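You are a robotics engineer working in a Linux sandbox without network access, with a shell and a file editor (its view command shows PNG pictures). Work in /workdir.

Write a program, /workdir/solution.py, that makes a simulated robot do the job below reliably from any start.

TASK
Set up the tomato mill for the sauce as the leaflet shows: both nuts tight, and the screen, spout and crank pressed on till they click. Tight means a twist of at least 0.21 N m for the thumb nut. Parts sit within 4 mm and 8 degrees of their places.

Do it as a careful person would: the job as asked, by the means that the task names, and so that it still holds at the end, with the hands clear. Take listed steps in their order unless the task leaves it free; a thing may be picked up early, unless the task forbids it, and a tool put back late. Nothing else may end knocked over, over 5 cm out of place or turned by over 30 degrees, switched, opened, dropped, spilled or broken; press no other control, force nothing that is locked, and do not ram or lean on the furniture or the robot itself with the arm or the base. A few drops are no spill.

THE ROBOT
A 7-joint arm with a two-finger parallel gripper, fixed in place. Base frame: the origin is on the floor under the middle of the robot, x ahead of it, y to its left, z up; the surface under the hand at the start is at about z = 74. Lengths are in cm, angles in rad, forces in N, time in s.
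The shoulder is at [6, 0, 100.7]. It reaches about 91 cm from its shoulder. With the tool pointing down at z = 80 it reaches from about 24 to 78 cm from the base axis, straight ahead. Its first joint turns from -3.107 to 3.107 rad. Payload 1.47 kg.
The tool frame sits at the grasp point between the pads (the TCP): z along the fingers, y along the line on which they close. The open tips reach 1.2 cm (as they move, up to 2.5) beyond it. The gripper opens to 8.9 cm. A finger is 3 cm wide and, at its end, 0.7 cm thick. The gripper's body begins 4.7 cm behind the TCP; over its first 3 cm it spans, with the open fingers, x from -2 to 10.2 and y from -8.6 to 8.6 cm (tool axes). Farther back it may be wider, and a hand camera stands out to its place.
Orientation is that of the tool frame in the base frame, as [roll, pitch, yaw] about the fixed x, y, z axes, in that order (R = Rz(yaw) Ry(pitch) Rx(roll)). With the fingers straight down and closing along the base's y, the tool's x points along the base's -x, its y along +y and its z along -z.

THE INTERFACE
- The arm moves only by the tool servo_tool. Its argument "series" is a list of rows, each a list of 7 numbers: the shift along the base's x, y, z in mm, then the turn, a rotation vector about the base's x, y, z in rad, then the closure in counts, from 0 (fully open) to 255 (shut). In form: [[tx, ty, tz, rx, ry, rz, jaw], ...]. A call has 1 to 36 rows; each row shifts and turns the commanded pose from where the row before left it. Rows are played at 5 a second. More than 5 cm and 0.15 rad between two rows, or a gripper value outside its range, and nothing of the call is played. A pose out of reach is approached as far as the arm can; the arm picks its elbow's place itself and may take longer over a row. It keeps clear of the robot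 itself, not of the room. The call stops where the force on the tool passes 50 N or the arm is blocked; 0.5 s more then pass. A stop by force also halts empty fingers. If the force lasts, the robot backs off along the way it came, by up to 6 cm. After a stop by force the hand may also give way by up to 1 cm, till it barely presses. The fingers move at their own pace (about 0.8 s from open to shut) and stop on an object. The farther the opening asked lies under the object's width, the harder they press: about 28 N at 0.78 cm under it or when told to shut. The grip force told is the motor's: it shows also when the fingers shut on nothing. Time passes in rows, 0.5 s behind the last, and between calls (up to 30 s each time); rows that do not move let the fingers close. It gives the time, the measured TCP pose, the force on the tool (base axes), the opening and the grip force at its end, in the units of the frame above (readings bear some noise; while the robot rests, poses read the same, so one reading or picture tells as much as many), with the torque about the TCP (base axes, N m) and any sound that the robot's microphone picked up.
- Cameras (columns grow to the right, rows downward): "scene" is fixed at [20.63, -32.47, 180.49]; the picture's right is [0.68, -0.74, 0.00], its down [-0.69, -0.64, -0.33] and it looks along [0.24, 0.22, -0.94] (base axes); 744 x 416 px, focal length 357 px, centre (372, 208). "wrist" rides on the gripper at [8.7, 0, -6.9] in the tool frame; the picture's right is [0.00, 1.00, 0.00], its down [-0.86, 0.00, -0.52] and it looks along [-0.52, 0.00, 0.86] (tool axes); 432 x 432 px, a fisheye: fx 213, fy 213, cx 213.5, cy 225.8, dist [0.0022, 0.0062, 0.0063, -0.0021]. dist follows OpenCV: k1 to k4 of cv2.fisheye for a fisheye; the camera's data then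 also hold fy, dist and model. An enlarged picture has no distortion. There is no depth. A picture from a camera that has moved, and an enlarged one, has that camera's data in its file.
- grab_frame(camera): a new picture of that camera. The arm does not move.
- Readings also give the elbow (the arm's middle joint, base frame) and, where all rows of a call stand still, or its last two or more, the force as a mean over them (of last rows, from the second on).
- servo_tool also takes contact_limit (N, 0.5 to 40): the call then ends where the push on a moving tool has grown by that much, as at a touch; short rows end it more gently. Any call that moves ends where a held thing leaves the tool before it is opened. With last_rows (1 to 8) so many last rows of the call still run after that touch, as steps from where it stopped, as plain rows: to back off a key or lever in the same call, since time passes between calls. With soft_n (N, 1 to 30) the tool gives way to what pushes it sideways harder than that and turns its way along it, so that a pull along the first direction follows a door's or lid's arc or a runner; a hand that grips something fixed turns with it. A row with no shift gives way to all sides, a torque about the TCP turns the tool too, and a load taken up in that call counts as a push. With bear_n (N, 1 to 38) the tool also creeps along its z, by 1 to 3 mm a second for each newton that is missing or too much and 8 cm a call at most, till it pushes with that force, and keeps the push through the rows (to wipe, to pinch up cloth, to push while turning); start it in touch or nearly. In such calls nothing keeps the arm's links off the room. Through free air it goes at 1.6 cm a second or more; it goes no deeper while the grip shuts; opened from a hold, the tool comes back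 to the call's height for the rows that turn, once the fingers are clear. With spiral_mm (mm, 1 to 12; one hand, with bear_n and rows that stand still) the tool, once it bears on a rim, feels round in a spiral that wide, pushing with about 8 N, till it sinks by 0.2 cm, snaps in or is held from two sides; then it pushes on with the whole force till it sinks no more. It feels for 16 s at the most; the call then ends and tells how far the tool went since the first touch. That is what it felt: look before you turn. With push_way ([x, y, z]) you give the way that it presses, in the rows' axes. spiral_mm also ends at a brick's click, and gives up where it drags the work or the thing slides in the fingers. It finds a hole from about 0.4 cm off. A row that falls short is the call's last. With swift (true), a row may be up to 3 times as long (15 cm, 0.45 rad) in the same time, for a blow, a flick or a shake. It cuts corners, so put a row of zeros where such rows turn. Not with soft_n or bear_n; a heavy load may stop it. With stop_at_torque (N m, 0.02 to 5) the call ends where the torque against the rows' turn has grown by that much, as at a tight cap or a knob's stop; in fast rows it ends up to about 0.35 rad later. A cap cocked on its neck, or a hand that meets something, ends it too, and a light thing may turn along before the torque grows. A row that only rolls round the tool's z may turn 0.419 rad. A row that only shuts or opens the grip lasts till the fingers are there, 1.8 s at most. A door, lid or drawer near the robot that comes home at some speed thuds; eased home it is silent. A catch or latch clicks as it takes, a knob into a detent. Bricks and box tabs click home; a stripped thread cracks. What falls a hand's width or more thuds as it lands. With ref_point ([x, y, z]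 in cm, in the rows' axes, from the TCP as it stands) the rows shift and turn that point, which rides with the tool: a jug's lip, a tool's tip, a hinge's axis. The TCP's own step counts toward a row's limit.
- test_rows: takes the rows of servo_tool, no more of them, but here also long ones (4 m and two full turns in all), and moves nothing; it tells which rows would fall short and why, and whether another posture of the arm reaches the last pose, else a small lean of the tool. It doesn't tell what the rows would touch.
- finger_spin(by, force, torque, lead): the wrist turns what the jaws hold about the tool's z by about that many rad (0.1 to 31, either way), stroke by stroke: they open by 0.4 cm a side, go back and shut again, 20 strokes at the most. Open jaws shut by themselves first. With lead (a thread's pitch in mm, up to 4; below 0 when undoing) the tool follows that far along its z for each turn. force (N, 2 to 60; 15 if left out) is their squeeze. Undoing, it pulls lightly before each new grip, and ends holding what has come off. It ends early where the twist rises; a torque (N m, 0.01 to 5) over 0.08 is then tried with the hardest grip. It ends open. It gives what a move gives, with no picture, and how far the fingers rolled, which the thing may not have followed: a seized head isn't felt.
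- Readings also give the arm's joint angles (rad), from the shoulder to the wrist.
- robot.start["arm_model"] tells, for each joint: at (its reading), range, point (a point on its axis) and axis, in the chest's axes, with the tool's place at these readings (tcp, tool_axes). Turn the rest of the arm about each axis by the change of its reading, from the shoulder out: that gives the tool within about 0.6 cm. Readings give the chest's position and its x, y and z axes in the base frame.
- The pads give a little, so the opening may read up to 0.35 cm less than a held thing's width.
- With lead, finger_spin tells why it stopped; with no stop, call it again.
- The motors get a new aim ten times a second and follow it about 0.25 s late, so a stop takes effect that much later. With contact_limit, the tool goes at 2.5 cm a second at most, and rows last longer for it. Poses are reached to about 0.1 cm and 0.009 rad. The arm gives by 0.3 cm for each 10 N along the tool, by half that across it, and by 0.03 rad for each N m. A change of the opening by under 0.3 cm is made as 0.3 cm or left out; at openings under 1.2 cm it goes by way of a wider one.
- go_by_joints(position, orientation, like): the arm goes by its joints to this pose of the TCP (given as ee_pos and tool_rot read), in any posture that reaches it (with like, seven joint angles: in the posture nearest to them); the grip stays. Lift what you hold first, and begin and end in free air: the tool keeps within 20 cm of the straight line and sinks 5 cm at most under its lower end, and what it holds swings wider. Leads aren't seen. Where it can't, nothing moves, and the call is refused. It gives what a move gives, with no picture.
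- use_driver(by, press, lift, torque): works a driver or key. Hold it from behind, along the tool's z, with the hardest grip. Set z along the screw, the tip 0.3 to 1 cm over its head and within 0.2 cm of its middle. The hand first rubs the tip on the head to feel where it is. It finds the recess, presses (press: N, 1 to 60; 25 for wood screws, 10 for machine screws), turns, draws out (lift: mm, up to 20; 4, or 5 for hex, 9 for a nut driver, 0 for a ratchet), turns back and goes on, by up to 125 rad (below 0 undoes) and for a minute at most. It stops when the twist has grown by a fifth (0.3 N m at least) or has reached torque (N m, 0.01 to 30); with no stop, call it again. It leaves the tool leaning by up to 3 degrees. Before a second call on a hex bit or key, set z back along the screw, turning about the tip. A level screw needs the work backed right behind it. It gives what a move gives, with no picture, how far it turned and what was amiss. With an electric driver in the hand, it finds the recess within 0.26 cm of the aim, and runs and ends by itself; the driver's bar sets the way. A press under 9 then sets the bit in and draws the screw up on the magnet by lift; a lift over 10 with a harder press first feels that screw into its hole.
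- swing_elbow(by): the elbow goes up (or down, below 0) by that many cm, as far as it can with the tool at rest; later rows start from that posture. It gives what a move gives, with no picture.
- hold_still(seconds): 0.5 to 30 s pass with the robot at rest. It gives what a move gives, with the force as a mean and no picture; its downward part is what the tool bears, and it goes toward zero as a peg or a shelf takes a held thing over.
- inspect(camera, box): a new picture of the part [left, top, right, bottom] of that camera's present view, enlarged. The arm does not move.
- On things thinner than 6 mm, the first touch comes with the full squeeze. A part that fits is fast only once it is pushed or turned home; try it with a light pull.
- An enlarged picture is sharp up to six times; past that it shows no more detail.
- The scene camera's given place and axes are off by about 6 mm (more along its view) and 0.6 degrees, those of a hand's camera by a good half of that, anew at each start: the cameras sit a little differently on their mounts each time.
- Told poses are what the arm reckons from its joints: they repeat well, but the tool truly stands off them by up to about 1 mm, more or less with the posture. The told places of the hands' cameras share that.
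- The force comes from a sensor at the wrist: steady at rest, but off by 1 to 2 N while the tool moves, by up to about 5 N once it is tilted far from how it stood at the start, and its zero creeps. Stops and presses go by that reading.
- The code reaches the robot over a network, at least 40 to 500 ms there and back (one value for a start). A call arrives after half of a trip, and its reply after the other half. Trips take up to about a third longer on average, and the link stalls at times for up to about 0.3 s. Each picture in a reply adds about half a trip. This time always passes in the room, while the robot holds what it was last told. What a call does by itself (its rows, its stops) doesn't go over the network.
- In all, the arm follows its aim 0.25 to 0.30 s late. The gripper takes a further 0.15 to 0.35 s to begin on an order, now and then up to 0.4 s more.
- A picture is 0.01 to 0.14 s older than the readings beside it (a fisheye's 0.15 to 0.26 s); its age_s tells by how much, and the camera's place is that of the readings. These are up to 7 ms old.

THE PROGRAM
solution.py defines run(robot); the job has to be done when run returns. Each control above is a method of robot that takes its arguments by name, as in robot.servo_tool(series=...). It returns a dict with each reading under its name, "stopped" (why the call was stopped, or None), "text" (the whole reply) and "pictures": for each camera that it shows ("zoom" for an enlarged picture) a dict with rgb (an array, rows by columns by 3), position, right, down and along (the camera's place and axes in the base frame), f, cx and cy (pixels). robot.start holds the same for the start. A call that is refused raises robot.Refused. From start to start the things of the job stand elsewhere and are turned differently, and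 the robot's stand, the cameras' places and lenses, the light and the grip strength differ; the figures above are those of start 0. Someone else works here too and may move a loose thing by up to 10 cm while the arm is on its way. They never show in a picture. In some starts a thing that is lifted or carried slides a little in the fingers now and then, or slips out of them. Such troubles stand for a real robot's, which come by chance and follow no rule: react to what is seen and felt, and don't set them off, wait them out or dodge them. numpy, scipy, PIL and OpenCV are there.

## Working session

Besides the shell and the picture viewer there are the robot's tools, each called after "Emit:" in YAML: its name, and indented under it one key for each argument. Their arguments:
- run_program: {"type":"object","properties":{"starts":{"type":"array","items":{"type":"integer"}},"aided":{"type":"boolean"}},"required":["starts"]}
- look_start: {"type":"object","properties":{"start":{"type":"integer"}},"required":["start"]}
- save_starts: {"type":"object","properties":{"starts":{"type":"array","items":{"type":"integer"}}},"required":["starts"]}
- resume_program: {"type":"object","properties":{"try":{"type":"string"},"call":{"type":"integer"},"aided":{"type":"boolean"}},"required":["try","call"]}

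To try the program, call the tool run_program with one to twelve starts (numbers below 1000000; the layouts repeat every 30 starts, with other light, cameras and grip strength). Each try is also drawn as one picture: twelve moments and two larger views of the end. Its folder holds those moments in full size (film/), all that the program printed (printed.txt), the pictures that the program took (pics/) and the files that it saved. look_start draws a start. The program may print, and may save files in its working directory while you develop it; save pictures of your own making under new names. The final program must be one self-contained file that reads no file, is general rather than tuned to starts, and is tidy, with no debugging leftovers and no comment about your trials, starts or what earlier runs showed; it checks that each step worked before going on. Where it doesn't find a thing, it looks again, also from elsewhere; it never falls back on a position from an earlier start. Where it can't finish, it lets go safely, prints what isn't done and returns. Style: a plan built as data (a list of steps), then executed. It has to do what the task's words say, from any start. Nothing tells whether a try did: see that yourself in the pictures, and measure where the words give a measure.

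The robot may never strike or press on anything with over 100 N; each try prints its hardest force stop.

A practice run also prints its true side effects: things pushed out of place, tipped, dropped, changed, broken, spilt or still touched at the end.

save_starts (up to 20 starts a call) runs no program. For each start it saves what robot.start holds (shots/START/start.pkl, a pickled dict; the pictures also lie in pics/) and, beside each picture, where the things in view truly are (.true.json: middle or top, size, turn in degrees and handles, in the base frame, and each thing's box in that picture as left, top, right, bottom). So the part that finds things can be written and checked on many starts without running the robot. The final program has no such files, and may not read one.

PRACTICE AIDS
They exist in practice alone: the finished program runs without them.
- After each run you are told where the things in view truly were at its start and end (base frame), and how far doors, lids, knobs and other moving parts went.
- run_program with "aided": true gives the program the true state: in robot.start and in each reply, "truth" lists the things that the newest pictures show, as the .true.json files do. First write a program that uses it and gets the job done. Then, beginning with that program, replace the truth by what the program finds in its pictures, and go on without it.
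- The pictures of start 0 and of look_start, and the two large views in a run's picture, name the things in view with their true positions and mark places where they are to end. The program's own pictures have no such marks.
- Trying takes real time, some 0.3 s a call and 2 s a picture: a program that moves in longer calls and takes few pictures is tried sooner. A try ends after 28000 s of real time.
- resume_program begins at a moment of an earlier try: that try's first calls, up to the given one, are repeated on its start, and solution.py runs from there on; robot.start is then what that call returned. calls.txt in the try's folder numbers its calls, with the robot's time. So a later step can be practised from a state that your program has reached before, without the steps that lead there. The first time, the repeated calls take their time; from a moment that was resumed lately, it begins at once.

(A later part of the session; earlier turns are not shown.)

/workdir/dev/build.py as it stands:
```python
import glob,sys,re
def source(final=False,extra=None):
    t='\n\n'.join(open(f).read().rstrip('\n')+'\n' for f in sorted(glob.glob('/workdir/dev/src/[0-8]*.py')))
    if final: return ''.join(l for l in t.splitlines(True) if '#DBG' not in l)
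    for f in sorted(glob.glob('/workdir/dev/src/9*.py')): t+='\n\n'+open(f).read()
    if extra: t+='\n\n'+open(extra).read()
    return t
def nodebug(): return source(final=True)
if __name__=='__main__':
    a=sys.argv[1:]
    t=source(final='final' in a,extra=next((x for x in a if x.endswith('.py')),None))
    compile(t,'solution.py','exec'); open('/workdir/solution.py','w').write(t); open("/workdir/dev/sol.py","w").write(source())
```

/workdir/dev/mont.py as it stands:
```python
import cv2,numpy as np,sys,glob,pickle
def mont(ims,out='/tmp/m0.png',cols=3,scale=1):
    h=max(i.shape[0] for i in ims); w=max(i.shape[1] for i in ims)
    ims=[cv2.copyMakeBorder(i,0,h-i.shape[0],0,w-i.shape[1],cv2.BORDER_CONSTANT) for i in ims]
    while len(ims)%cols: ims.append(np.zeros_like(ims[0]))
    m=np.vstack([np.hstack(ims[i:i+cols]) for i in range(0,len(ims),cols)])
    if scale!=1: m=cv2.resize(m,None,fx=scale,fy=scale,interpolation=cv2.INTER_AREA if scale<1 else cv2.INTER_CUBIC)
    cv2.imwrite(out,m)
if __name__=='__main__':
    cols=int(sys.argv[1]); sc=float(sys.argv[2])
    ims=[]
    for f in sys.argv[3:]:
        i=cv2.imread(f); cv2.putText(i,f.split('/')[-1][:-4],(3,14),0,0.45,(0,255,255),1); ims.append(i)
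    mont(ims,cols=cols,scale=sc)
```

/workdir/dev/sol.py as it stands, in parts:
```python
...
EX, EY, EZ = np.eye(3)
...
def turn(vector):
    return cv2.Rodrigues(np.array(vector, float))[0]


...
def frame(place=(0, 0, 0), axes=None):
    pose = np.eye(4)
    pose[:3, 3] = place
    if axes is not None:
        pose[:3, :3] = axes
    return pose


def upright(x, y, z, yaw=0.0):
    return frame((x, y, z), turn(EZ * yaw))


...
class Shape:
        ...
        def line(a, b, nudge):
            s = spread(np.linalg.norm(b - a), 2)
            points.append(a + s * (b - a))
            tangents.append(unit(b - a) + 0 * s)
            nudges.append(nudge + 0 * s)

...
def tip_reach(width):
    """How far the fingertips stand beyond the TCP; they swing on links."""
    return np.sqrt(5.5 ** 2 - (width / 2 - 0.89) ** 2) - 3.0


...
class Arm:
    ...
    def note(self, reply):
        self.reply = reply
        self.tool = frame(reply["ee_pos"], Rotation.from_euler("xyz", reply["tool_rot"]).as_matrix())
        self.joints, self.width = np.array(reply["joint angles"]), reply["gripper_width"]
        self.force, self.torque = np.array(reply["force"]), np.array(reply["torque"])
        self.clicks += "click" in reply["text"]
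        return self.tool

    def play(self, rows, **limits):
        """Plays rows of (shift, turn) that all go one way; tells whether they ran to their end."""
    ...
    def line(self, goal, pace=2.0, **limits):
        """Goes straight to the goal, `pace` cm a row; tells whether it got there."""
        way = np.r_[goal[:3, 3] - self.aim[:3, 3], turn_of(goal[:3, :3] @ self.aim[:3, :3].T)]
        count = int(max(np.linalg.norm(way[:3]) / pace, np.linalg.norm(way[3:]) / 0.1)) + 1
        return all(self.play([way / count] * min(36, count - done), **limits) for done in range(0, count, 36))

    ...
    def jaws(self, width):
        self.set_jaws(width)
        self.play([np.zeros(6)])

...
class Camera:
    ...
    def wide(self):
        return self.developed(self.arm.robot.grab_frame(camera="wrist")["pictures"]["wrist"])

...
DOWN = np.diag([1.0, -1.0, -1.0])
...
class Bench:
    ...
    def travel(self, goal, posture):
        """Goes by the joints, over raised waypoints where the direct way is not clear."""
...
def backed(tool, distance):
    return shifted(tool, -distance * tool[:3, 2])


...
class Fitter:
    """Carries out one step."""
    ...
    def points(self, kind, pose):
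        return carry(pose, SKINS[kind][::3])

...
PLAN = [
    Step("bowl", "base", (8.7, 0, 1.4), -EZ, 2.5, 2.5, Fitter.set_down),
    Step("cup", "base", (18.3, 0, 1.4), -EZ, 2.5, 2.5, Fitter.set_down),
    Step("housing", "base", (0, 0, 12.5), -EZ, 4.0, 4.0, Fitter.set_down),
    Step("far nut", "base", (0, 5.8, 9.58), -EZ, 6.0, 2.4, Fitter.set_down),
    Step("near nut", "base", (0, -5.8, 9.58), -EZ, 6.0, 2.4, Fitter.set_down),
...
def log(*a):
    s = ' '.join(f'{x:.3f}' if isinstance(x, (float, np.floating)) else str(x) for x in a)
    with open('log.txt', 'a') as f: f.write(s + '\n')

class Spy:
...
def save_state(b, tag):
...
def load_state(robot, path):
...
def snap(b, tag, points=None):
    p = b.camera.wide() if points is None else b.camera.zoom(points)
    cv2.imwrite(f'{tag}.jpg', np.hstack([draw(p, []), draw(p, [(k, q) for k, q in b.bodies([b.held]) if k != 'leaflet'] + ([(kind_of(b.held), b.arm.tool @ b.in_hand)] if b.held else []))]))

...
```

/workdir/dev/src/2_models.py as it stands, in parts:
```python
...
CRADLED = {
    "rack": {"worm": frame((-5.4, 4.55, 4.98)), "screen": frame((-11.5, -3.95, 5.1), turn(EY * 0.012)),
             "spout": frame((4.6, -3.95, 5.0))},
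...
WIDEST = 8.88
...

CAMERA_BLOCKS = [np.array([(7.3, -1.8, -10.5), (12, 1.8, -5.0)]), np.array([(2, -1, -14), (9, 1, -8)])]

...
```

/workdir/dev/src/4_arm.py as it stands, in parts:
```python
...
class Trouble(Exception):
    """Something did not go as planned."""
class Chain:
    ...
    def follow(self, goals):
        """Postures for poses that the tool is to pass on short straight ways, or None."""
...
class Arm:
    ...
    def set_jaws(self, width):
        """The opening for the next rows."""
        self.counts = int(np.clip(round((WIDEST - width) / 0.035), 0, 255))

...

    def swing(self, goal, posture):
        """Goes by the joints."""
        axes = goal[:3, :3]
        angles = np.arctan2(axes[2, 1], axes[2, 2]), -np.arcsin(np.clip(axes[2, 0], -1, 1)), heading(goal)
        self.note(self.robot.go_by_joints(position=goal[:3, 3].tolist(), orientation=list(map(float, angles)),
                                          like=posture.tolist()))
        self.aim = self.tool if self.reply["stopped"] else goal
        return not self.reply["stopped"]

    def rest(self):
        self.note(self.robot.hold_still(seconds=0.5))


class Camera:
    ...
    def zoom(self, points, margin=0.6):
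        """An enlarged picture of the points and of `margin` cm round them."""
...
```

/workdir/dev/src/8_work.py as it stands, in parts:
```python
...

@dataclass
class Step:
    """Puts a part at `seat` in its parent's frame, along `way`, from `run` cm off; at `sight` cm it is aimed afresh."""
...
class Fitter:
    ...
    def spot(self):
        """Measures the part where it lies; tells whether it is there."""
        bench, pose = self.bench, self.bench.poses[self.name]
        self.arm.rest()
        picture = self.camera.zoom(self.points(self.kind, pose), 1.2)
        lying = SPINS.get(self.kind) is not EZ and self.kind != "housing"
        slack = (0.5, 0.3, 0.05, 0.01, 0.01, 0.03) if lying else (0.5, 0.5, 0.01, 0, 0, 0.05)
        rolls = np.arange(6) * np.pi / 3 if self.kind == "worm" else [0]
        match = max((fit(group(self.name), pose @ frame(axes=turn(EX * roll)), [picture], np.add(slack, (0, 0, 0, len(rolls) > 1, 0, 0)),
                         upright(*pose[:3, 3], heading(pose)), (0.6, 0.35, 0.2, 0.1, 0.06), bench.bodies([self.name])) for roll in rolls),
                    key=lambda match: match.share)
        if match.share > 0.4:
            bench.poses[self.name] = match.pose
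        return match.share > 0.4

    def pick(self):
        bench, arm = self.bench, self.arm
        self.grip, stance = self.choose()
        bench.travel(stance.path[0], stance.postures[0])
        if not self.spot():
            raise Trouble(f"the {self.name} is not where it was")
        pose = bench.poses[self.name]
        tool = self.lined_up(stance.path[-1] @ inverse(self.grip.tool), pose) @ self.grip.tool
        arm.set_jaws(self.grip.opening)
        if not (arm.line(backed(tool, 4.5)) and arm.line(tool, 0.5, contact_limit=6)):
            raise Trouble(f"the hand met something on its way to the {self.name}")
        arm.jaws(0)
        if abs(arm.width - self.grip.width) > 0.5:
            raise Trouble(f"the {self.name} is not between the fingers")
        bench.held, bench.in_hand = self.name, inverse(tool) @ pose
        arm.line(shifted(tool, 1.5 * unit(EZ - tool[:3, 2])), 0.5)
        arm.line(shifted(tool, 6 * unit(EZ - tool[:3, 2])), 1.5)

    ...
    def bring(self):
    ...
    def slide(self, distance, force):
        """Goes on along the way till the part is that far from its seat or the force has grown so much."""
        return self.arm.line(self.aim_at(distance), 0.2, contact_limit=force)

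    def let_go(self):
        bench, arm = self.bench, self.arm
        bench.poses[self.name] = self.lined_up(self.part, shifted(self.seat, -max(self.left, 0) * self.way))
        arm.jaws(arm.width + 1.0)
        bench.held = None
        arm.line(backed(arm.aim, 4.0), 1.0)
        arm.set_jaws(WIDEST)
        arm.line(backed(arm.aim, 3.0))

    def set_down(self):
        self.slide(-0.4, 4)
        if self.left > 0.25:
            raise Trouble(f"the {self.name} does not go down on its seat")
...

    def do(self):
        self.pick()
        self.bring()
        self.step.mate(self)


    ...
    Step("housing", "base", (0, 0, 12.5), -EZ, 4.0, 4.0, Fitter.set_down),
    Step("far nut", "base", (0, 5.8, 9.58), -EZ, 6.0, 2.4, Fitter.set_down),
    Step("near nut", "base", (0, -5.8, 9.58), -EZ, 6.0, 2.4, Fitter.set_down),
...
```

```bash
cd /workdir/runs/012_start0; cut -c1-500 log.txt
```

```text
[{'name': 'thumb nut', 'centre': [58.5, 6.4, 85.3], 'size': [2.8, 2.8, 2.0], 'yaw': -57.0, 'tilt': 0, 'foot_top_z': [84.3, 86.3]}, {'name': 'thumb nut', 'centre': [39.3, 17.8, 75.0], 'size': [2.8, 2.8, 2.0], 'yaw': 63.0, 'tilt': 0, 'foot_top_z': [74.0, 76.0]}]
-1.200 -0.435 -0.214
-1.100 -0.302 -0.180
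-1.000 -0.188 -0.107
-0.900 0.040 0.181
-0.800 0.224 0.360
-0.700 0.435 0.596
-0.600 0.654 0.725
-0.500 0.782 0.725
-0.400 0.782 0.725
-0.300 0.783 0.727
-0.200 0.782 0.725
-0.100 0.782 0.725
0.000 0.777 0.725
0.100 0.608 0.725
0.200 0.352 0.514
0.300 0.155 0.306
0.400 -0.014 0.136
0.500 -0.194 -0.171
0.600 -0.351 -0.202
0.700 -0.462 -0.231
0.800 -0.643 -0.643
0.900 -0.957 -0.858
1.000 -1.030 -0.904
1.100 -1.084 -0.948
1.200 -1.067 -1.066
  #162 servo t305 r3 [0. 0. 0.] {'stop_at_torque': 0.12} [58.42  6.44 87.35] F [ 0.3  0.5 -0.1] T [0.03 0.01 0.  ] w 2.720 27.900  
  #163 servo t306 r4 [0. 0. 0.]  [58.46  6.41 87.37] F [-0.1 -0.2 -0.1] T [ 0.03 -0.02  0.  ] w 3.720 0.100  mean force: [-0.32, 0.29, -0.03]
  #164 servo t307 r5 [ 0.04  0.06 -0.59]  [58.52  6.42 87.1 ] F [-2.3 -0.8  5.7] T [-0.11  0.09  0.02] w 3.720 0.100  
  #165 servo t309 r6 [0. 0. 0.] {'stop_at_torque': 0.12} [58.45  6.55 87.09] F [ 0.2  0.3 -0.9] T [-0.04  0.02 -0.01] w 3.720 0.000  stopped in row 3: the torque grew by the amount asked; the commanded pose is now the measured one
{'name': 'thumb nut', 'centre': [58.5, 6.4, 85.3], 'size': [2.8, 2.8, 2.0], 'yaw': -86.0, 'tilt': 0, 'foot_top_z': [84.3, 86.3]} 0.557
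== state c at call 166
```

```bash
cd /workdir/dev; cat > x2.py <<'EOF'
def run(robot):
    b = load_state(robot, '/workdir/runs/011_start0/state_b.pkl'); arm = b.arm
    f = Fitter(b, PLAN[3])
    cloud = b.cloud([f.name])
    mid = f.seat @ frame((0.75 + tip_reach(2.7)) * EZ, turn(EZ * np.pi / 2) @ DOWN)
    def rows(counts, a, n): return [[0, 0, 0, 0, 0, 0, counts]] + [[0, 0, 0, *map(float, arm.aim[:3, 2] * a / n), counts]] * n
    arm.jaws(3.5); op = arm.counts
    arm.line(mid @ upright(0, 0, 0, .2))
    arm.line(mid @ upright(0, 0, 0, .5))
    for i in range(60):
        r = arm.robot.servo_tool(series=rows(op, -1.0, 3) + rows(255, 1.0, 5), stop_at_torque=0.12); arm.note(r)
        if i % 6 == 0 or r['stopped']:
            b.camera.wide(); log([t for t in arm.robot.truth if 'nut' in t['name']][0], arm.joints[6])
        if r['stopped']: break
    save_state(b, 'c')
    snap(b, 'end', f.points('nut', f.part))
EOF
python3 build.py x2.py
```

```text
(no output)
```

Emit:
resume_program:
  try: "011_start0"
  call: 160
  aided: true

```text
start 0: the program ran to its end; ended at 466 s after 50 calls; force stops 0; side effects: mill nut0 is still touched; picture: runs/013_start0/film.png
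truly, at the start (base frame, cm): mill housing middle [62.0, 32.5, 78.3], turned -45.0 degrees; mill worm middle [70.4, -31.2, 79.0], turned -20.0 degrees; spacer bush middle [38.6, 28.5, 77.0], turned -49.0 degrees; hopper middle [48.6, -42.0, 77.7], turned -75.0 degrees; tomato pusher middle [45.5, -8.2, 79.4], turned -68.0 degrees; pulp bowl middle [35.5, 4.4, 76.5], turned 66.0 degrees; skin cup middle [46.3, 21.4, 76.5], turned -98.0 degrees; thumb nut middle [43.5, -16.5, 75.0], turned -101.0 degrees; thumb nut middle [39.3, 17.8, 75.0], turned 63.0 degrees; cone screen middle [60.8, -29.2, 79.1], turned 81.0 degrees; skin spout middle [64.4, -40.6, 79.0], turned 96.0 degrees; mill crank middle [31.8, 33.7, 77.1], turned 53.0 degrees; crank rest middle [33.7, 32.2, 75.2], turned -37.0 degrees
truly, at the end (base frame, cm): mill housing middle [52.7, 5.8, 87.4], turned -179.0 degrees; mill worm middle [70.4, -31.2, 79.0], turned -20.0 degrees; spacer bush middle [38.6, 28.5, 77.0], turned -49.0 degrees; hopper middle [48.6, -42.0, 77.7], turned -75.0 degrees; tomato pusher middle [45.5, -8.2, 79.4], turned -68.0 degrees; pulp bowl middle [55.3, -3.5, 77.9], turned 51.0 degrees; skin cup middle [57.8, -12.9, 77.9], turned -173.0 degrees; thumb nut middle [58.5, 6.4, 84.7], turned -50.0 degrees; thumb nut middle [39.3, 17.8, 75.0], turned 63.0 degrees; cone screen middle [60.8, -29.2, 79.1], turned 81.0 degrees; skin spout middle [64.4, -40.6, 79.0], turned 96.0 degrees; mill crank middle [31.8, 33.7, 77.1], turned 53.0 degrees; leaflet middle [84.8, 6.1, 87.3], turned -75.0 degrees; crank rest middle [33.7, 32.2, 75.2], turned -37.0 degrees; drying rack middle [66.2, -33.0, 76.3], turned -73.0 degrees
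```

```bash
cd /workdir/runs/013_start0; cut -c1-300 log.txt | sed "s/{'stop_at_torque': 0.12}//; s/\[0. 0. 0.\]//"
```

```text
  #161 servo t304 r1   [58.41  6.39 87.38] F [ 0.2 -0.2  0. ] T [0.03 0.02 0.01] w 3.520 0.000  mean force: [0.12, -0.16, -0.2]
  #162 servo t305 r2 [ 0.04  0.06 -0.59]  [58.54  6.46 86.83] F [-0.2 -0.2 -0.4] T [ 0.04 -0.04  0.  ] w 3.520 0.000  
  #163 servo t307 r3   [58.52  6.53 86.75] F [-0.2 -0.3 -0.2] T [ 0.04 -0.04 -0.01] w 3.520 0.100  
  #164 servo t310 r6   [58.56  6.41 86.82] F [ 2.  -1.6 -0.3] T [ 0.02 -0.03  0.01] w 2.720 28.000  
{'name': 'thumb nut', 'centre': [58.5, 6.4, 85.3], 'size': [2.8, 2.8, 2.0], 'yaw': -115.0, 'tilt': 0, 'foot_top_z': [84.3, 86.3]} 0.354
  #166 servo t315 r11   [58.55  6.41 86.8 ] F [ 2.4 -1.8 -0.2] T [-0.12 -0.07 -0.02] w 2.600 28.100  
  #167 servo t319 r15   [58.54  6.4  86.77] F [ 2.2 -1.9 -0.4] T [0.04 0.03 0.02] w 2.760 27.800  
  #168 servo t323 r18   [58.52  6.41 86.77] F [ 0.1 -0.5 -0.3] T [ 0.02 -0.04  0.01] w 2.760 27.900  
  #169 servo t327 r22   [58.55  6.4  86.76] F [ 1.8 -2.1 -0.3] T [ 0.08 -0.02  0.02] w 2.680 28.300  
  #170 servo t331 r25   [58.56  6.39 86.73] F [ 2.5 -1.7 -0.1] T [0.03 0.04 0.02] w 2.680 28.200  
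  #171 servo t336 r29   [58.57  6.4  86.75] F [ 2.3 -1.8 -0.5] T [0.05 0.   0.03] w 2.760 28.100  
{'name': 'thumb nut', 'centre': [58.5, 6.4, 85.2], 'size': [2.8, 2.8, 2.0], 'yaw': -100.0, 'tilt': 0, 'foot_top_z': [84.2, 86.2]} 0.356
  #173 servo t340 r34   [58.53  6.4  86.73] F [ 2.4 -2.  -0.3] T [0.03 0.03 0.03] w 2.760 27.800  
  #174 servo t344 r38   [58.52  6.38 86.84] F [ 3.  -2.1 -0.2] T [0.02 0.02 0.03] w 2.600 27.700  
  #175 servo t348 r41   [58.52  6.38 86.81] F [ 2.3 -2.  -0.5] T [0.08 0.   0.02] w 2.720 27.700  
  #176 servo t352 r45   [58.49  6.39 86.81] F [ 2.4 -1.7 -0.4] T [-0.14 -0.09  0.03] w 2.810 27.600  
  #177 servo t356 r48   [58.5   6.38 86.74] F [ 0.6 -0.5 -0.6] T [0.02 0.   0.  ] w 2.680 28.100  
  #178 servo t360 r53   [58.51  6.38 86.73] F [ 2.1 -1.9 -0.5] T [0.02 0.   0.02] w 2.640 28.600  
{'name': 'thumb nut', 'centre': [58.5, 6.4, 85.1], 'size': [2.8, 2.8, 2.0], 'yaw': -85.0, 'tilt': 0, 'foot_top_z': [84.1, 86.1]} 0.354
  #180 servo t365 r57   [58.54  6.37 86.79] F [ 2.6 -1.7 -0.4] T [0.03 0.02 0.03] w 2.760 27.900  
  #181 servo t369 r61   [58.53  6.37 86.77] F [ 2.5 -1.4 -0.3] T [0.03 0.01 0.02] w 2.760 27.800  
  #182 servo t373 r66   [58.56  6.39 86.73] F [ 2.3 -1.5 -0.3] T [ 0.   -0.03  0.03] w 2.640 28.300  
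  #183 servo t377 r71   [58.53  6.38 86.73] F [ 2.4 -1.6 -0.4] T [0.04 0.02 0.03] w 2.720 28.400  
  #184 servo t381 r75   [58.54  6.38 86.73] F [ 2.3 -1.5 -0.3] T [0.02 0.   0.03] w 2.810 28.400  
  #185 servo t385 r79   [58.51  6.38 86.78] F [ 2.5 -1.5 -0.3] T [ 0.06 -0.02  0.02] w 2.720 27.600  
{'name': 'thumb nut', 'centre': [58.5, 6.4, 85.0], 'size': [2.8, 2.8, 2.0], 'yaw': -71.0, 'tilt': 0, 'foot_top_z': [84.0, 86.0]} 0.347
  #187 servo t390 r84   [58.5   6.41 86.77] F [ 2.5 -1.4 -0.3] T [ 0.07 -0.01  0.02] w 2.600 27.600  
  #188 servo t394 r88   [58.53  6.41 86.76] F [ 2.5 -1.6 -0.2] T [0.05 0.   0.03] w 2.760 28.400  
  #189 servo t398 r92   [58.55  6.4  86.75] F [ 2.5 -1.5 -0.3] T [-0.02  0.    0.03] w 2.760 28.000  
  #190 servo t402 r97   [58.49  6.41 86.73] F [ 2.3 -1.4 -0.2] T [0.   0.02 0.03] w 2.640 28.200  
  #191 servo t407 r103   [58.52  6.4  86.72] F [ 2.6 -1.5 -0.4] T [0.05 0.01 0.02] w 2.680 28.300  
  #192 servo t411 r108   [58.52  6.4  86.79] F [ 2.2 -1.3 -0.3] T [-0.16 -0.13  0.03] w 2.810 27.800  
{'name': 'thumb nut', 'centre': [58.5, 6.4, 84.9], 'size': [2.8, 2.8, 2.0], 'yaw': -56.0, 'tilt': 0, 'foot_top_z': [83.9, 85.9]} 0.344
  #194 servo t416 r116   [58.54  6.4  86.76] F [ 2.5 -1.6 -0.2] T [ 0.05 -0.03  0.01] w 2.760 27.600  
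  #195 servo t420 r122   [58.55  6.4  86.73] F [ 2.6 -1.2 -0.3] T [0.   0.01 0.03] w 2.560 28.000  
  #196 servo t424 r128   [58.53  6.4  86.75] F [ 2.6 -1.2 -0.3] T [0.   0.01 0.02] w 2.760 28.200  
  #197 servo t428 r134   [58.52  6.4  86.72] F [ 3.3 -1.2 -0.3] T [-0.15 -0.17  0.02] w 2.810 28.200  
  #198 servo t432 r139   [58.53  6.4  86.77] F [ 2.1 -1.5 -0.2] T [ 0.03 -0.01  0.01] w 2.680 28.200  
  #199 servo t436 r144   [58.54  6.4  86.76] F [ 2.3 -1.5 -0.2] T [ 0.02 -0.01  0.03] w 2.680 28.100  
{'name': 'thumb nut', 'centre': [58.5, 6.4, 84.8], 'size': [2.8, 2.8, 2.0], 'yaw': -41.0, 'tilt': 0, 'foot_top_z': [83.8, 85.8]} 0.347
  #201 servo t441 r151   [58.54  6.4  86.75] F [ 2.5 -1.2 -0.2] T [-0.23 -0.14  0.03] w 2.810 27.600  
  #202 servo t445 r156   [58.53  6.39 86.79] F [ 2.2 -1.4 -0.3] T [ 0.08 -0.09  0.03] w 2.760 27.700  
  #203 servo t449 r161   [58.57  6.39 86.79] F [ 2.3 -1.3 -0.1] T [-0.08  0.    0.02] w 2.600 28.200  
  #204 servo t453 r166   [58.56  6.39 86.79] F [ 2.1 -1.4 -0.3] T [-0.04 -0.03  0.03] w 2.760 27.900  
  #205 servo t457 r171   [58.52  6.39 86.76] F [ 2.6 -1.3 -0.4] T [ 0.07 -0.01  0.01] w 2.810 28.100  
  #206 servo t462 r177   [58.57  6.38 86.79] F [ 2.1 -1.5 -0.2] T [ 0.01 -0.06  0.03] w 2.720 28.100  
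{'name': 'thumb nut', 'centre': [58.5, 6.4, 84.7], 'size': [2.8, 2.8, 2.0], 'yaw': -27.0, 'tilt': 0, 'foot_top_z': [83.7, 85.7]} 0.337
  #208 servo t466 r182   [58.6   6.43 86.78] F [-0.3 -0.2  0.1] T [ 0.12 -0.19 -0.11] w 2.600 27.600  stopped in row 9: the torque grew by the amount asked; the commanded pose is now the measured one
{'name': 'thumb nut', 'centre': [58.5, 6.4, 84.7], 'size': [2.8, 2.8, 2.0], 'yaw': -50.0, 'tilt': 0, 'foot_top_z': [83.7, 85.7]} -0.192
== state c at call 209
```

```bash
cd /workdir/dev; cat > x2.py <<'EOF'
def run(robot):
    b = load_state(robot, '/workdir/runs/013_start0/state_c.pkl'); arm = b.arm
    f = Fitter(b, PLAN[3])
    mid = f.seat @ frame((0.75 + tip_reach(2.7)) * EZ, turn(EZ * np.pi / 2) @ DOWN)
    arm.aim = arm.tool
    def tr():
        b.camera.wide(); t = [t for t in arm.robot.truth if 'nut' in t['name']][0]; log('nut', t['yaw'], t['centre'], 'j7', arm.joints[6], [t for t in arm.robot.truth if 'housing' in t['name']])
    arm.jaws(3.5); tr()
    arm.line(mid @ upright(0, 0, 0, -.5)); arm.jaws(0); tr()
    for i in range(20):
        arm.play([np.r_[0, 0, 0, arm.aim[:3, 2] * 0.025]] * 2)
        if i % 2 == 1: tr()
        if 'crack' in arm.reply['text']: break
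    arm.jaws(3.5); tr()
EOF
python3 build.py x2.py
```

```text
(no output)
```

Emit:
resume_program:
  try: "013_start0"
  call: 209
  aided: true

```text
start 0: the program ran to its end; ended at 501 s after 37 calls; force stops 0; side effects: none; picture: runs/014_start0/film.png
truly, at the start (base frame, cm): mill housing middle [62.0, 32.5, 78.3], turned -45.0 degrees; mill worm middle [70.4, -31.2, 79.0], turned -20.0 degrees; spacer bush middle [38.6, 28.5, 77.0], turned -49.0 degrees; hopper middle [48.6, -42.0, 77.7], turned -75.0 degrees; tomato pusher middle [45.5, -8.2, 79.4], turned -68.0 degrees; pulp bowl middle [35.5, 4.4, 76.5], turned 66.0 degrees; skin cup middle [46.3, 21.4, 76.5], turned -98.0 degrees; thumb nut middle [43.5, -16.5, 75.0], turned -101.0 degrees; thumb nut middle [39.3, 17.8, 75.0], turned 63.0 degrees; cone screen middle [60.8, -29.2, 79.1], turned 81.0 degrees; skin spout middle [64.4, -40.6, 79.0], turned 96.0 degrees; mill crank middle [31.8, 33.7, 77.1], turned 53.0 degrees; crank rest middle [33.7, 32.2, 75.2], turned -37.0 degrees
truly, at the end (base frame, cm): mill housing middle [52.7, 5.8, 87.4], turned -160.0 degrees; mill worm middle [70.4, -31.2, 79.0], turned -20.0 degrees; hopper middle [48.6, -42.0, 77.7], turned -75.0 degrees; tomato pusher middle [45.5, -8.2, 79.4], turned -68.0 degrees; pulp bowl middle [55.3, -3.5, 77.9], turned 51.0 degrees; skin cup middle [57.8, -12.9, 77.9], turned -173.0 degrees; thumb nut middle [58.5, 6.4, 84.7], turned -77.0 degrees; cone screen middle [60.8, -29.2, 79.1], turned 81.0 degrees; skin spout middle [64.4, -40.6, 79.0], turned 96.0 degrees; mill crank middle [31.8, 33.7, 77.1], turned 53.0 degrees; leaflet middle [84.8, 6.1, 87.3], turned -75.0 degrees; crank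 rest middle [33.7, 32.2, 75.2], turned -37.0 degrees; drying rack middle [66.2, -33.0, 76.3], turned -73.0 degrees
```

```bash
cd /workdir/runs/014_start0; cut -c1-230 log.txt | sed "s/{'stop_at_torque': 0.12}//; s/\[0. 0. 0.\]//"
```

```text
  #210 servo t467 r2   [58.59  6.42 86.76] F [-0.1 -0.2 -0.2] T [ 0.03 -0.03  0.  ] w 3.520 0.000  mean force: [0.05, -0.21, -0.24]
nut -50.000 [58.5, 6.4, 84.7] j7 -0.195 [{'name': 'mill housing', 'centre': [52.7, 5.8, 87.4], 'size': [8.7, 14.8, 10.2], 'yaw': -158.0, 'tilt': 90, 'foot_top_z': [83.1, 91.8]}]
  #212 servo t470 r4 [-0.12  0.05  0.02]  [58.48  6.43 86.82] F [-0.2 -0.1  0. ] T [ 0.03 -0.04 -0.01] w 3.520 0.000  
  #213 servo t471 r6   [58.51  6.41 86.8 ] F [ 0.7 -1.1 -0.2] T [ 0.14 -0.05  0.08] w 2.810 28.100  mean force: [0.53, -0.44, -0.26]
nut -50.000 [58.5, 6.4, 84.7] j7 -0.614 [{'name': 'mill housing', 'centre': [52.7, 5.8, 87.4], 'size': [8.7, 14.8, 10.2], 'yaw': -170.0, 'tilt': 90, 'foot_top_z': [83.1, 91.8]}]
  #215 servo t472 r8   [58.5   6.41 86.8 ] F [ 2.5 -2.4 -0.1] T [-0.04  0.    0.2 ] w 2.810 28.000  
  #216 servo t474 r10   [58.5   6.41 86.8 ] F [ 2.1 -2.7 -0.3] T [ 0.14 -0.02  0.26] w 2.810 27.600  
nut -55.000 [58.5, 6.4, 84.7] j7 -0.522 [{'name': 'mill housing', 'centre': [52.7, 5.8, 87.4], 'size': [8.7, 14.8, 10.2], 'yaw': -155.0, 'tilt': 90, 'foot_top_z': [83.1, 91.8]}]
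  #218 servo t475 r13   [58.5   6.41 86.8 ] F [ 1.7 -2.6 -0.3] T [ 0.02 -0.01  0.36] w 2.810 27.600  
  #219 servo t476 r14   [58.53  6.44 86.8 ] F [ 2.7 -2.4 -0.2] T [0.1  0.03 0.27] w 2.810 27.900  
nut -58.000 [58.5, 6.4, 84.7] j7 -0.429 [{'name': 'mill housing', 'centre': [52.7, 5.8, 87.4], 'size': [8.7, 14.8, 10.2], 'yaw': -160.0, 'tilt': 90, 'foot_top_z': [83.1, 91.8]}]
  #221 servo t478 r17   [58.58  6.46 86.8 ] F [ 2.6 -2.1  0. ] T [0.1  0.05 0.26] w 2.810 27.900  
  #222 servo t479 r19   [58.56  6.44 86.8 ] F [ 2.  -2.1 -0.3] T [ 0.08 -0.02  0.26] w 2.810 28.300  
nut -59.000 [58.5, 6.4, 84.7] j7 -0.326 [{'name': 'mill housing', 'centre': [52.7, 5.8, 87.4], 'size': [8.7, 14.8, 10.2], 'yaw': -147.0, 'tilt': 90, 'foot_top_z': [83.1, 91.8]}]
  #224 servo t481 r22   [58.57  6.45 86.8 ] F [ 4.2 -1.8 -0.3] T [0.05 0.01 0.2 ] w 2.760 27.800  
  #225 servo t482 r23   [58.57  6.43 86.8 ] F [ 3.2 -1.8  0. ] T [-0.02 -0.11  0.19] w 2.760 28.100  
nut -59.000 [58.5, 6.4, 84.7] j7 -0.232 [{'name': 'mill housing', 'centre': [52.7, 5.8, 87.4], 'size': [8.7, 14.8, 10.2], 'yaw': -165.0, 'tilt': 90, 'foot_top_z': [83.1, 91.8]}]
  #227 servo t484 r26   [58.58  6.44 86.8 ] F [ 2.4 -2.2 -0.2] T [0.02 0.   0.07] w 2.720 28.100  
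  #228 servo t485 r28   [58.56  6.42 86.8 ] F [ 1.9 -1.9 -0.2] T [-0.1  -0.12  0.08] w 2.680 27.100  
nut -59.000 [58.5, 6.4, 84.7] j7 -0.136 [{'name': 'mill housing', 'centre': [52.7, 5.8, 87.4], 'size': [8.7, 14.8, 10.2], 'yaw': -148.0, 'tilt': 90, 'foot_top_z': [83.1, 91.8]}]
  #230 servo t486 r30   [58.53  6.42 86.8 ] F [ 2.  -2.7 -0.2] T [ 0.09  0.04 -0.02] w 2.640 28.000  
  #231 servo t488 r32   [58.51  6.44 86.81] F [ 1.8 -3.4 -0.2] T [0.23 0.14 0.15] w 2.600 28.000  
nut -59.000 [58.5, 6.4, 84.7] j7 -0.038 [{'name': 'mill housing', 'centre': [52.7, 5.8, 87.4], 'size': [8.7, 14.8, 10.2], 'yaw': -141.0, 'tilt': 90, 'foot_top_z': [83.1, 91.8]}]
  #233 servo t489 r35   [58.52  6.44 86.81] F [ 3.1 -3.5 -0.3] T [0.08 0.09 0.3 ] w 2.600 28.100  
  #234 servo t490 r37   [58.52  6.44 86.81] F [ 1.6 -3.2  0. ] T [0.02 0.09 0.31] w 2.600 28.000  
nut -63.000 [58.5, 6.4, 84.7] j7 0.052 [{'name': 'mill housing', 'centre': [52.7, 5.8, 87.4], 'size': [8.7, 14.8, 10.2], 'yaw': -172.0, 'tilt': 90, 'foot_top_z': [83.1, 91.8]}]
  #236 servo t492 r40   [58.52  6.44 86.81] F [ 2.3 -2.7 -0.3] T [-0.24  0.04  0.4 ] w 2.600 27.700  
  #237 servo t493 r42   [58.52  6.44 86.81] F [ 2.9 -3.3 -0.2] T [ 0.28 -0.05  0.46] w 2.600 28.200  
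nut -67.000 [58.5, 6.4, 84.7] j7 0.148 [{'name': 'mill housing', 'centre': [52.7, 5.8, 87.4], 'size': [8.7, 14.8, 10.2], 'yaw': -159.0, 'tilt': 90, 'foot_top_z': [83.1, 91.8]}]
  #239 servo t495 r45   [58.52  6.44 86.81] F [ 2.2 -3.9 -0.3] T [ 0.19 -0.22  0.43] w 2.600 28.000  
  #240 servo t496 r47   [58.51  6.44 86.81] F [ 1.3 -4.2  0. ] T [ 0.02 -0.15  0.44] w 2.600 27.800  
nut -72.000 [58.5, 6.4, 84.7] j7 0.244 [{'name': 'mill housing', 'centre': [52.7, 5.8, 87.4], 'size': [8.7, 14.8, 10.2], 'yaw': -155.0, 'tilt': 90, 'foot_top_z': [83.1, 91.8]}]
  #242 servo t498 r50   [58.51  6.44 86.81] F [ 3.  -3.  -0.3] T [-0.05  0.02  0.67] w 2.640 28.000  
  #243 servo t499 r52   [58.51  6.44 86.81] F [ 1.7 -3.   0. ] T [-0.18  0.03  0.48] w 2.640 27.200  
nut -77.000 [58.5, 6.4, 84.7] j7 0.337 [{'name': 'mill housing', 'centre': [52.7, 5.8, 87.4], 'size': [8.7, 14.8, 10.2], 'yaw': -154.0, 'tilt': 90, 'foot_top_z': [83.1, 91.8]}]
  #245 servo t500 r55   [58.47  6.46 86.8 ] F [-0.1 -0.2 -0.3] T [ 0.03 -0.01  0.  ] w 3.560 0.100  mean force: [0.83, -1.13, -0.33]
nut -77.000 [58.5, 6.4, 84.7] j7 0.354 [{'name': 'mill housing', 'centre': [52.7, 5.8, 87.4], 'size': [8.7, 14.8, 10.2], 'yaw': -160.0, 'tilt': 90, 'foot_top_z': [83.1, 91.8]}]
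```

```bash
cd /workdir/dev; python3 - <<'EOF'
p='src/2_models.py'; s=open(p).read()
s=s.replace('CAMERA_BLOCKS = [np.array([(7.3, -1.8, -10.5), (12, 1.8, -5.0)]), np.array([(2, -1, -14), (9, 1, -8)])]',
 'CAMERA_BLOCKS = [np.array([(7.0, -1.8, -10.5), (10.6, 1.8, -5.8)]), np.array([(2, -1.8, -14), (12.5, 1.8, -7.7)])]')
s=s.replace('"worm": frame((-5.4, 4.55, 4.98)),','"worm": frame((-5.4, 4.55, 4.98), turn(EX * 2.17)),')
open(p,'w').write(s)

p='src/4_arm.py'; s=open(p).read()
s=s.replace('''    def swing(self, goal, posture):''','''    def strokes(self, count, angle, opening, torque):
        """Opens, rolls back, shuts and rolls on, `count` times; tells whether the twist stayed under the limit."""
        series = []
        for width, rows, roll in ((opening, 3, -angle), (0, 4, angle)) * count:
            self.set_jaws(width)
            series += [[0.0] * 6 + [self.counts]] + [[0, 0, 0, *map(float, self.aim[:3, 2] * roll / rows), self.counts]] * rows
        self.note(self.robot.servo_tool(series=series, stop_at_torque=torque))
        if self.reply["stopped"]:
            self.aim = self.tool
        return not self.reply["stopped"]

    def swing(self, goal, posture):''')
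open(p,'w').write(s)

p='src/8_work.py'; s=open(p).read()
s=s.replace('''    def do(self):''','''    def screw_on(self):
        self.slide(0.2, 4)
        if self.left > 1.05:
            raise Trouble(f"the {self.name} does not go on its stud")
        self.let_go()
        self.tighten()

    def tighten(self):
        """Winds the nut down in strokes that keep clear of the housing, and draws it tight."""
        bench, arm = self.bench, self.arm
        options = []
        for yaw in (np.pi / 2, -np.pi / 2):
            middle = self.seat @ frame((0.8 + tip_reach(2.7)) * EZ, turn(EZ * yaw) @ DOWN)
            ends = [middle @ upright(0, 0, 0, roll) for roll in (-STROKE / 2, STROKE / 2)]
            postures = arm.chain.follow([backed(middle, 7), *ends])
            if postures:
                options.append((abs(postures[0][6]), middle, ends, postures[0]))
        if not options:
            raise Trouble(f"the {self.name} is out of reach")
        _, middle, (first, last), posture = min(options, key=lambda option: option[0])
        bench.travel(backed(middle, 7), posture)
        arm.set_jaws(NUT_OPENING)
        if not (arm.line(backed(middle, 3)) and arm.line(middle, 0.3, contact_limit=5)):
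            raise Trouble(f"the hand met something on its way to the {self.name}")
        arm.line(last)
        for _ in range(18):
            if not arm.strokes(4, STROKE, NUT_OPENING, 0.15):
                if self.draw_tight(first, last):
                    break
        else:
            raise Trouble(f"the {self.name} does not get tight")
        arm.line(middle)
        bench.poses[self.name] = self.seat
        self.withdraw()

    def draw_tight(self, first, last):
        """One slow stroke, which ends once the twist stays high; tells whether it did."""
        arm, twists = self.arm, []
        arm.jaws(NUT_OPENING)
        arm.line(first)
        arm.jaws(0)
        for roll in np.arange(1, 21) * STROKE / 20:
            arm.line(first @ upright(0, 0, 0, roll))
            twists.append(-arm.torque @ first[:3, 2])
            tight = len(twists) >= 3 and np.median(twists[-3:]) > TIGHT
            if tight:
                break
        arm.jaws(NUT_OPENING)
        return tight

    def do(self):''')
s=s.replace('''        bench.held = None
        arm.line(backed(arm.aim, 4.0), 1.0)
        arm.set_jaws(WIDEST)
        arm.line(backed(arm.aim, 3.0))
''','''        bench.held = None
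        self.withdraw()

    def withdraw(self):
        arm = self.arm
        arm.line(backed(arm.aim, 4.0), 1.0)
        arm.line(backed(arm.aim, 4.0))
''')
s=s.replace('''@dataclass
class Step:''','''STROKE, NUT_OPENING, TIGHT = 1.0, 3.5, 0.31


@dataclass
class Step:''')
s=s.replace('-EZ, 6.0, 2.4, Fitter.set_down','-EZ, 6.0, 2.4, Fitter.screw_on')
s=s.replace('''        bench.travel(stance.path[0], stance.postures[0])
        if not self.spot():''','''        bench.travel(stance.path[0], stance.postures[0])
        arm.jaws(WIDEST)
        if not self.spot():''')
s=s.replace('''        self.arm.rest()
        picture = self.camera.zoom(self.points(self.kind, pose), 1.2)''','''        picture = self.camera.zoom(self.points(self.kind, pose), 1.2)''')
open(p,'w').write(s)
EOF
cat > x2.py <<'EOF'
def run(robot):
    b = load_state(robot, '/workdir/runs/008_start0/state_3.pkl'); arm = b.arm
    for i in (3, 4):
        log('== step', PLAN[i].part)
        Fitter(b, PLAN[i]).do()
        save_state(b, i + 1)
    log(list(arm.reply))
    f = Fitter(b, PLAN[5]); f.pick(); log(b.in_hand)
    save_state(b, 'a')
    f.bring(); log(b.in_hand)
    save_state(b, 'b')
EOF
python3 build.py x2.py
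```

```text
(no output)
```

Emit:
resume_program:
  try: "008_start0"
  call: 136

```text
start 0: the program crashed; ended at 490 s after 71 calls; force stops 0; side effects: mill nut1 is still touched; picture: runs/015_start0/film.png
truly, at the start (base frame, cm): mill housing middle [62.0, 32.5, 78.3], turned -45.0 degrees; mill worm middle [70.4, -31.2, 79.0], turned -20.0 degrees; spacer bush middle [38.6, 28.5, 77.0], turned -49.0 degrees; hopper middle [48.6, -42.0, 77.7], turned -75.0 degrees; tomato pusher middle [45.5, -8.2, 79.4], turned -68.0 degrees; pulp bowl middle [35.5, 4.4, 76.5], turned 66.0 degrees; skin cup middle [46.3, 21.4, 76.5], turned -98.0 degrees; thumb nut middle [43.5, -16.5, 75.0], turned -101.0 degrees; thumb nut middle [39.3, 17.8, 75.0], turned 63.0 degrees; cone screen middle [60.8, -29.2, 79.1], turned 81.0 degrees; skin spout middle [64.4, -40.6, 79.0], turned 96.0 degrees; mill crank middle [31.8, 33.7, 77.1], turned 53.0 degrees; crank rest middle [33.7, 32.2, 75.2], turned -37.0 degrees
truly, at the end (base frame, cm): mill housing middle [52.7, 5.8, 87.4], turned -160.0 degrees; mill worm middle [70.4, -31.2, 79.0], turned -20.0 degrees; spacer bush middle [38.6, 28.5, 77.0], turned -49.0 degrees; hopper middle [48.6, -42.0, 77.7], turned -75.0 degrees; tomato pusher middle [45.5, -8.2, 79.4], turned -68.0 degrees; pulp bowl middle [55.3, -3.5, 77.9], turned 51.0 degrees; skin cup middle [57.8, -12.9, 77.9], turned -173.0 degrees; thumb nut middle [58.5, 6.4, 84.7], turned -64.0 degrees; thumb nut middle [47.4, 3.2, 85.9], turned 33.0 degrees; cone screen middle [60.8, -29.2, 79.1], turned 81.0 degrees; skin spout middle [64.4, -40.6, 79.0], turned 96.0 degrees; mill crank middle [31.8, 33.7, 77.1], turned 53.0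 degrees; crank rest middle [33.7, 32.2, 75.2], turned -37.0 degrees; leaflet middle [84.8, 6.1, 87.3], turned -75.0 degrees; drying rack middle [66.2, -33.0, 76.3], turned -73.0 degrees
Traceback (most recent call last):
  File "solution.py", line 1453, in run
    Fitter(b, PLAN[i]).do()
    ~~~~~~~~~~~~~~~~~~~~~^^
  File "solution.py", line 1334, in do
    self.step.mate(self)
    ~~~~~~~~~~~~~~^^^^^^
  File "solution.py", line 1284, in screw_on
    raise Trouble(f"the {self.name} does not go on its stud")
<run_path>.Trouble: the near nut does not go on its stud
```

```bash
cd /workdir/runs/015_start0; cat > /workdir/dev/lg <<'EOF'
#!/bin/bash
# compact log
sed -E "s/\{'stop_at_torque': [0-9.]+\}/TQ/; s/\[0\. 0\. 0\.\] //; s/\{'seconds': 0.5\}//; s/mean force: \[[^]]*\]//; s/\{'contact_limit': ([0-9.]+)\}/CL\1/; s/the force on the tool changed by as much.*got/TOUCH/; s/the torque grew by.*measured one/TWIST/; s/ r[0-9]+ / /; s/ +/ /g; s/\[ /[/g; s/ \]/]/g; s/(w [0-9.]+)0 [0-9.]+/\1/" "$@" | cut -c1-260
EOF
chmod +x /workdir/dev/lg; /workdir/dev/lg log.txt | tail -n +20; cat printed.txt
```

```text
 #155 hold_ t297 [58.39 6.43 89.11] F [0. -0.4 -0.4] T [0.05 0. 0.] w 2.72 
 fit4 nut share 0.72 [58.49 6.46 86.02] yaw 45.2 moved [0.02 0.02 0.] [-0.02 0.24 0.] 0.1s
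 fit5 base share 0.76 [52.83 4.92 73.99] yaw -74.6 moved [0.01 -0.03 0.] [0.05 0.02 -0.02] 0.1s
 #158 servo t299 [-0.01 -0.02 0.] [58.39 6.44 89.11] F [-0.1 -0.4 -0.3] T [0.05 -0.03 -0.01] w 2.72 
 #159 servo t302 [-0.01 0. -2.2] CL4 [58.41 6.41 87.39] F [0.2 -0.3 0.2] T [0.06 0.01 0.] w 2.72 stopped in row 12: TOUCH
 #160 servo t304 [58.4 6.42 87.39] F [0.1 -0.3 -0.4] T [0.05 0.03 0.] w 3.72 
 #161 servo t306 [0.06 -0.01 4.] [58.46 6.42 91.43] F [0. -0.3 -0.4] T [0.04 -0.01 -0.01] w 3.72 
 #162 servo t307 [0.06 -0.01 4.] [58.52 6.41 95.4] F [0. -0.5 -0.3] T [0.07 -0.01 0.] w 3.72 
 #163 go_by t308 [58.51 6.44 93.88] F [0.1 -0.1 0.2] T [0.01 0. 0.] w 3.72 [0.08 0.22 0.04 1.84 -0.01 1.08 -0.14] 
 #164 servo t310 [-0.02 0.01 -4.] [58.49 6.41 89.84] F [0. -0.2 0.] T [0.03 0. 0.] w 3.44 
 #165 servo t312 [-0.01 0. -3.] CL5 [58.46 6.44 86.81] F [-0.1 -0.2 -0.5] T [0.03 -0.01 -0.01] w 3.44 
 #166 servo t314 [58.47 6.44 86.86] F [0. 0.2 -0.5] T [-0.05 -0.01 0.] w 3.44 
 #167 servo t327 TQ [58.51 6.4 86.82] F [1.3 -0.3 -0.4] T [0. -0.01 0.03] w 2.81 
 #168 servo t340 TQ [58.52 6.4 86.87] F [2.6 -1.6 -0.2] T [0.05 0.02 0.03] w 2.76 
 #169 servo t354 TQ [58.53 6.4 86.88] F [2.6 -1.5 -0.6] T [-0.02 0.03 0.03] w 2.76 
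 #170 servo t367 TQ [58.51 6.4 86.83] F [2.2 -1.5 -0.3] T [0.03 0. 0.03] w 2.72 
 #171 servo t380 TQ [58.5 6.4 86.89] F [2.6 -1.8 -0.7] T [-0.01 0.02 0.03] w 2.68 
 #172 servo t393 TQ [58.51 6.39 86.89] F [2.7 -2.1 -0.5] T [0.01 0.02 0.03] w 2.64 
 #173 servo t406 TQ [58.56 6.39 86.82] F [3.3 -0.9 -0.4] T [-0.01 -0.02 0.01] w 2.60 
 #174 servo t419 TQ [58.53 6.37 86.9] F [2.1 -1.8 -0.1] T [0.07 -0.02 0.03] w 2.60 
 #175 servo t432 TQ [58.47 6.4 86.87] F [0.6 -0.7 0.1] T [0.03 -0.05 0.01] w 2.60 
 #176 servo t439 TQ [58.51 6.46 86.86] F [-0.1 0. -0.4] T [0.01 -0.02 0.] w 3.48 stopped in row 19: TWIST
 #177 servo t440 [58.54 6.38 86.87] F [-0.1 -0.1 -0.3] T [0.01 -0.02 0.] w 3.48 
 #178 servo t443 [-0.04 -0.01 -0.03] [58.53 6.35 86.86] F [-0.3 -0.1 -0.3] T [0. -0.04 -0.01] w 3.48 
 #179 servo t444 [58.53 6.42 86.87] F [-0.5 0.4 -0.3] T [-0.15 -0.05 -0.01] w 2.72 
 #180 servo t445 [58.53 6.42 86.87] F [-0.2 -0.1 -0.2] T [0.22 0.06 0.36] w 2.72 
 #181 servo t446 [58.54 6.42 86.87] F [0.1 -0.2 -0.3] T [0.16 0.04 0.4] w 2.72 
 #182 servo t447 [58.54 6.45 86.87] F [0.8 -0.3 -0.2] T [0.12 -0.01 0.41] w 2.76 
 #183 servo t449 [58.53 6.45 86.86] F [0.1 -0.3 -0.3] T [0.04 -0.01 -0.01] w 3.56 
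 #184 servo t450 [58.53 6.45 86.86] F [0. -0.1 -0.2] T [0.02 -0.01 -0.01] w 3.56 
 #185 servo t452 [0.02 -0.01 4.] [58.53 6.41 90.89] F [-0.2 -0.3 -0.2] T [0.04 -0.03 0.] w 3.56 
 #186 servo t454 [0.02 -0.01 4.] [58.52 6.39 94.83] F [-0.3 -0.3 -0.3] T [0.05 -0.06 0.] w 3.56 
== state 4 at call 186
== step near nut
 #187 go_by t458 [58.51 6.37 100.48] F [0. -0.4 0.] T [0.07 0.01 -0.01] w 3.56 [0.1 0.18 0.02 1.71 0. 1.26 -0.15] 
 #188 go_by t460 [39.33 17.82 100.41] F [0.1 -0.1 -0.1] T [0.01 0. 0.01] w 3.56 [0.47 -0.33 0.02 2.27 0.01 1.2 -0.04] 
 #189 go_by t462 [39.28 17.85 88.98] F [-0.3 -0.4 -0.2] T [0.06 -0.05 -0.01] w 3.56 [0.46 -0.2 0.03 2.49 0.01 0.85 -0.04] 
 #190 servo t464 [39.31 17.79 88.97] F [-0.1 -0.1 -0.3] T [0.02 -0.03 -0.01] w 8.84 
 fit6 nut share 0.85 [39.27 17.85 73.99] yaw 0.0 moved [0.02 -0.02 0.] [0. 0. -0.] 0.1s
 #192 servo t466 [0.02 -0.02 -7.43] [39.3 17.77 81.54] F [-0.2 0. -0.1] T [0. -0.04 0.] w 4.48 
 #193 servo t469 [0. 0. -4.5] CL6 [39.37 17.79 77.09] F [-0.2 -0.1 -0.1] T [0. -0.03 0.] w 4.48 
 #194 servo t471 [39.35 17.78 77.08] F [0. -0.2 0.] T [0.02 0. 0.] w 2.72 
 #195 servo t472 [0. 0. 1.5] [39.39 17.85 78.57] F [0. 0. -0.4] T [0. -0.01 0.] w 2.72 
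 #196 servo t475 [0. 0. 4.5] [39.33 17.79 83.07] F [0. -0.1 -0.4] T [0.02 0. 0.] w 2.72 
 #197 go_by t478 [47.24 3.41 92.62] F [-0.2 0. -0.2] T [0. -0.03 0.] w 2.72 [0.1 -0.14 -0.01 2.31 -0. 0.96 0.08] 
 #198 hold_ t479 [47.33 3.48 92.61] F [-0.2 0. -0.4] T [0. -0.03 0.] w 2.72 
 fit7 nut share 0.86 [47.17 3.53 89.53] yaw -29.6 moved [-0.16 -0.05 -0.] [-0.01 -0.13 0.] 0.1s
 fit8 base share 0.58 [52.87 4.88 74.08] yaw -74.7 moved [-0.01 -0.13 0.07] [0.34 -0.01 -0.04] 0.1s
 #201 servo t482 [0.14 -0.23 0.07] [47.49 3.19 92.7] F [0. -0.1 -0.4] T [0.01 -0.01 0.] w 2.72 
 #202 servo t484 [-0. 0.02 -3.6] CL6 [47.48 3.2 89.07] F [-0.2 -0.2 -0.3] T [0.02 -0.04 0.] w 2.72 
 #203 hold_ t485 [47.48 3.2 89.1] F [-0.2 0. -0.3] T [0. -0.03 0.] w 2.72 
 fit9 nut share 0.77 [47.35 3.26 86.01] yaw -29.6 moved [0.01 0.01 0.] [-0.01 0.15 -0.] 0.1s
 fit10 base share 0.88 [52.85 4.83 74.1] yaw -74.6 moved [-0.02 -0.06 0.02] [-0.03 -0.01 0.16] 0.1s
 #206 servo t487 [-0.03 -0.05 0.02] [47.39 3.12 89.21] F [-0.2 -0.4 -0.4] T [0.06 -0.02 0.] w 2.72 
 #207 servo t490 [-0. 0.01 -2.2] CL4 [47.41 3.25 88.] F [-0.6 0.3 0.3] T [0.01 -0.01 0.] w 2.72 stopped in row 9: TOUCH
Traceback (most recent call last):
  File "solution.py", line 1453, in run
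    Fitter(b, PLAN[i]).do()
    ~~~~~~~~~~~~~~~~~~~~~^^
  File "solution.py", line 1334, in do
    self.step.mate(self)
    ~~~~~~~~~~~~~~^^^^^^
  File "solution.py", line 1284, in screw_on
    raise Trouble(f"the {self.name} does not go on its stud")
<run_path>.Trouble: the near nut does not go on its stud
```

```bash
cd /workdir/runs/015_start0; python3 /workdir/dev/mont.py 3 1 fits/003.jpg fits/008.jpg fits/010.jpg
```

```text
(no output)
```

View /tmp/m0.png

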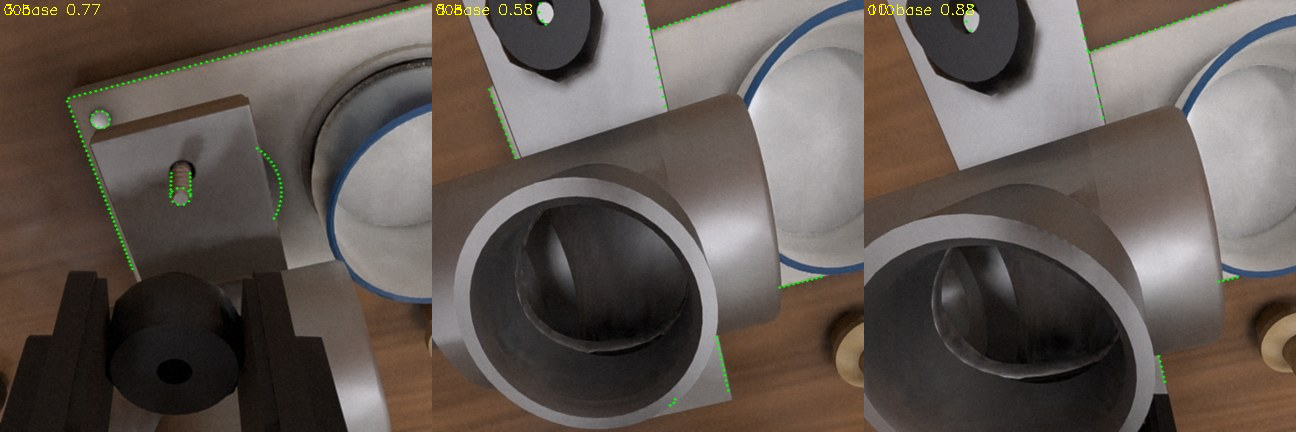

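```bash
cd /workdir/dev; cat > x2.py <<'EOF'
def run(robot):
    robot = Spy(robot)
    r = robot.servo_tool(series=[[0, 0, 0, 0, 0, 0, 255]] * 3, bear_n=8, spiral_mm=4)
    log(r['text']); log(list(r))
EOF
python3 build.py x2.py
```

```text
(no output)
```

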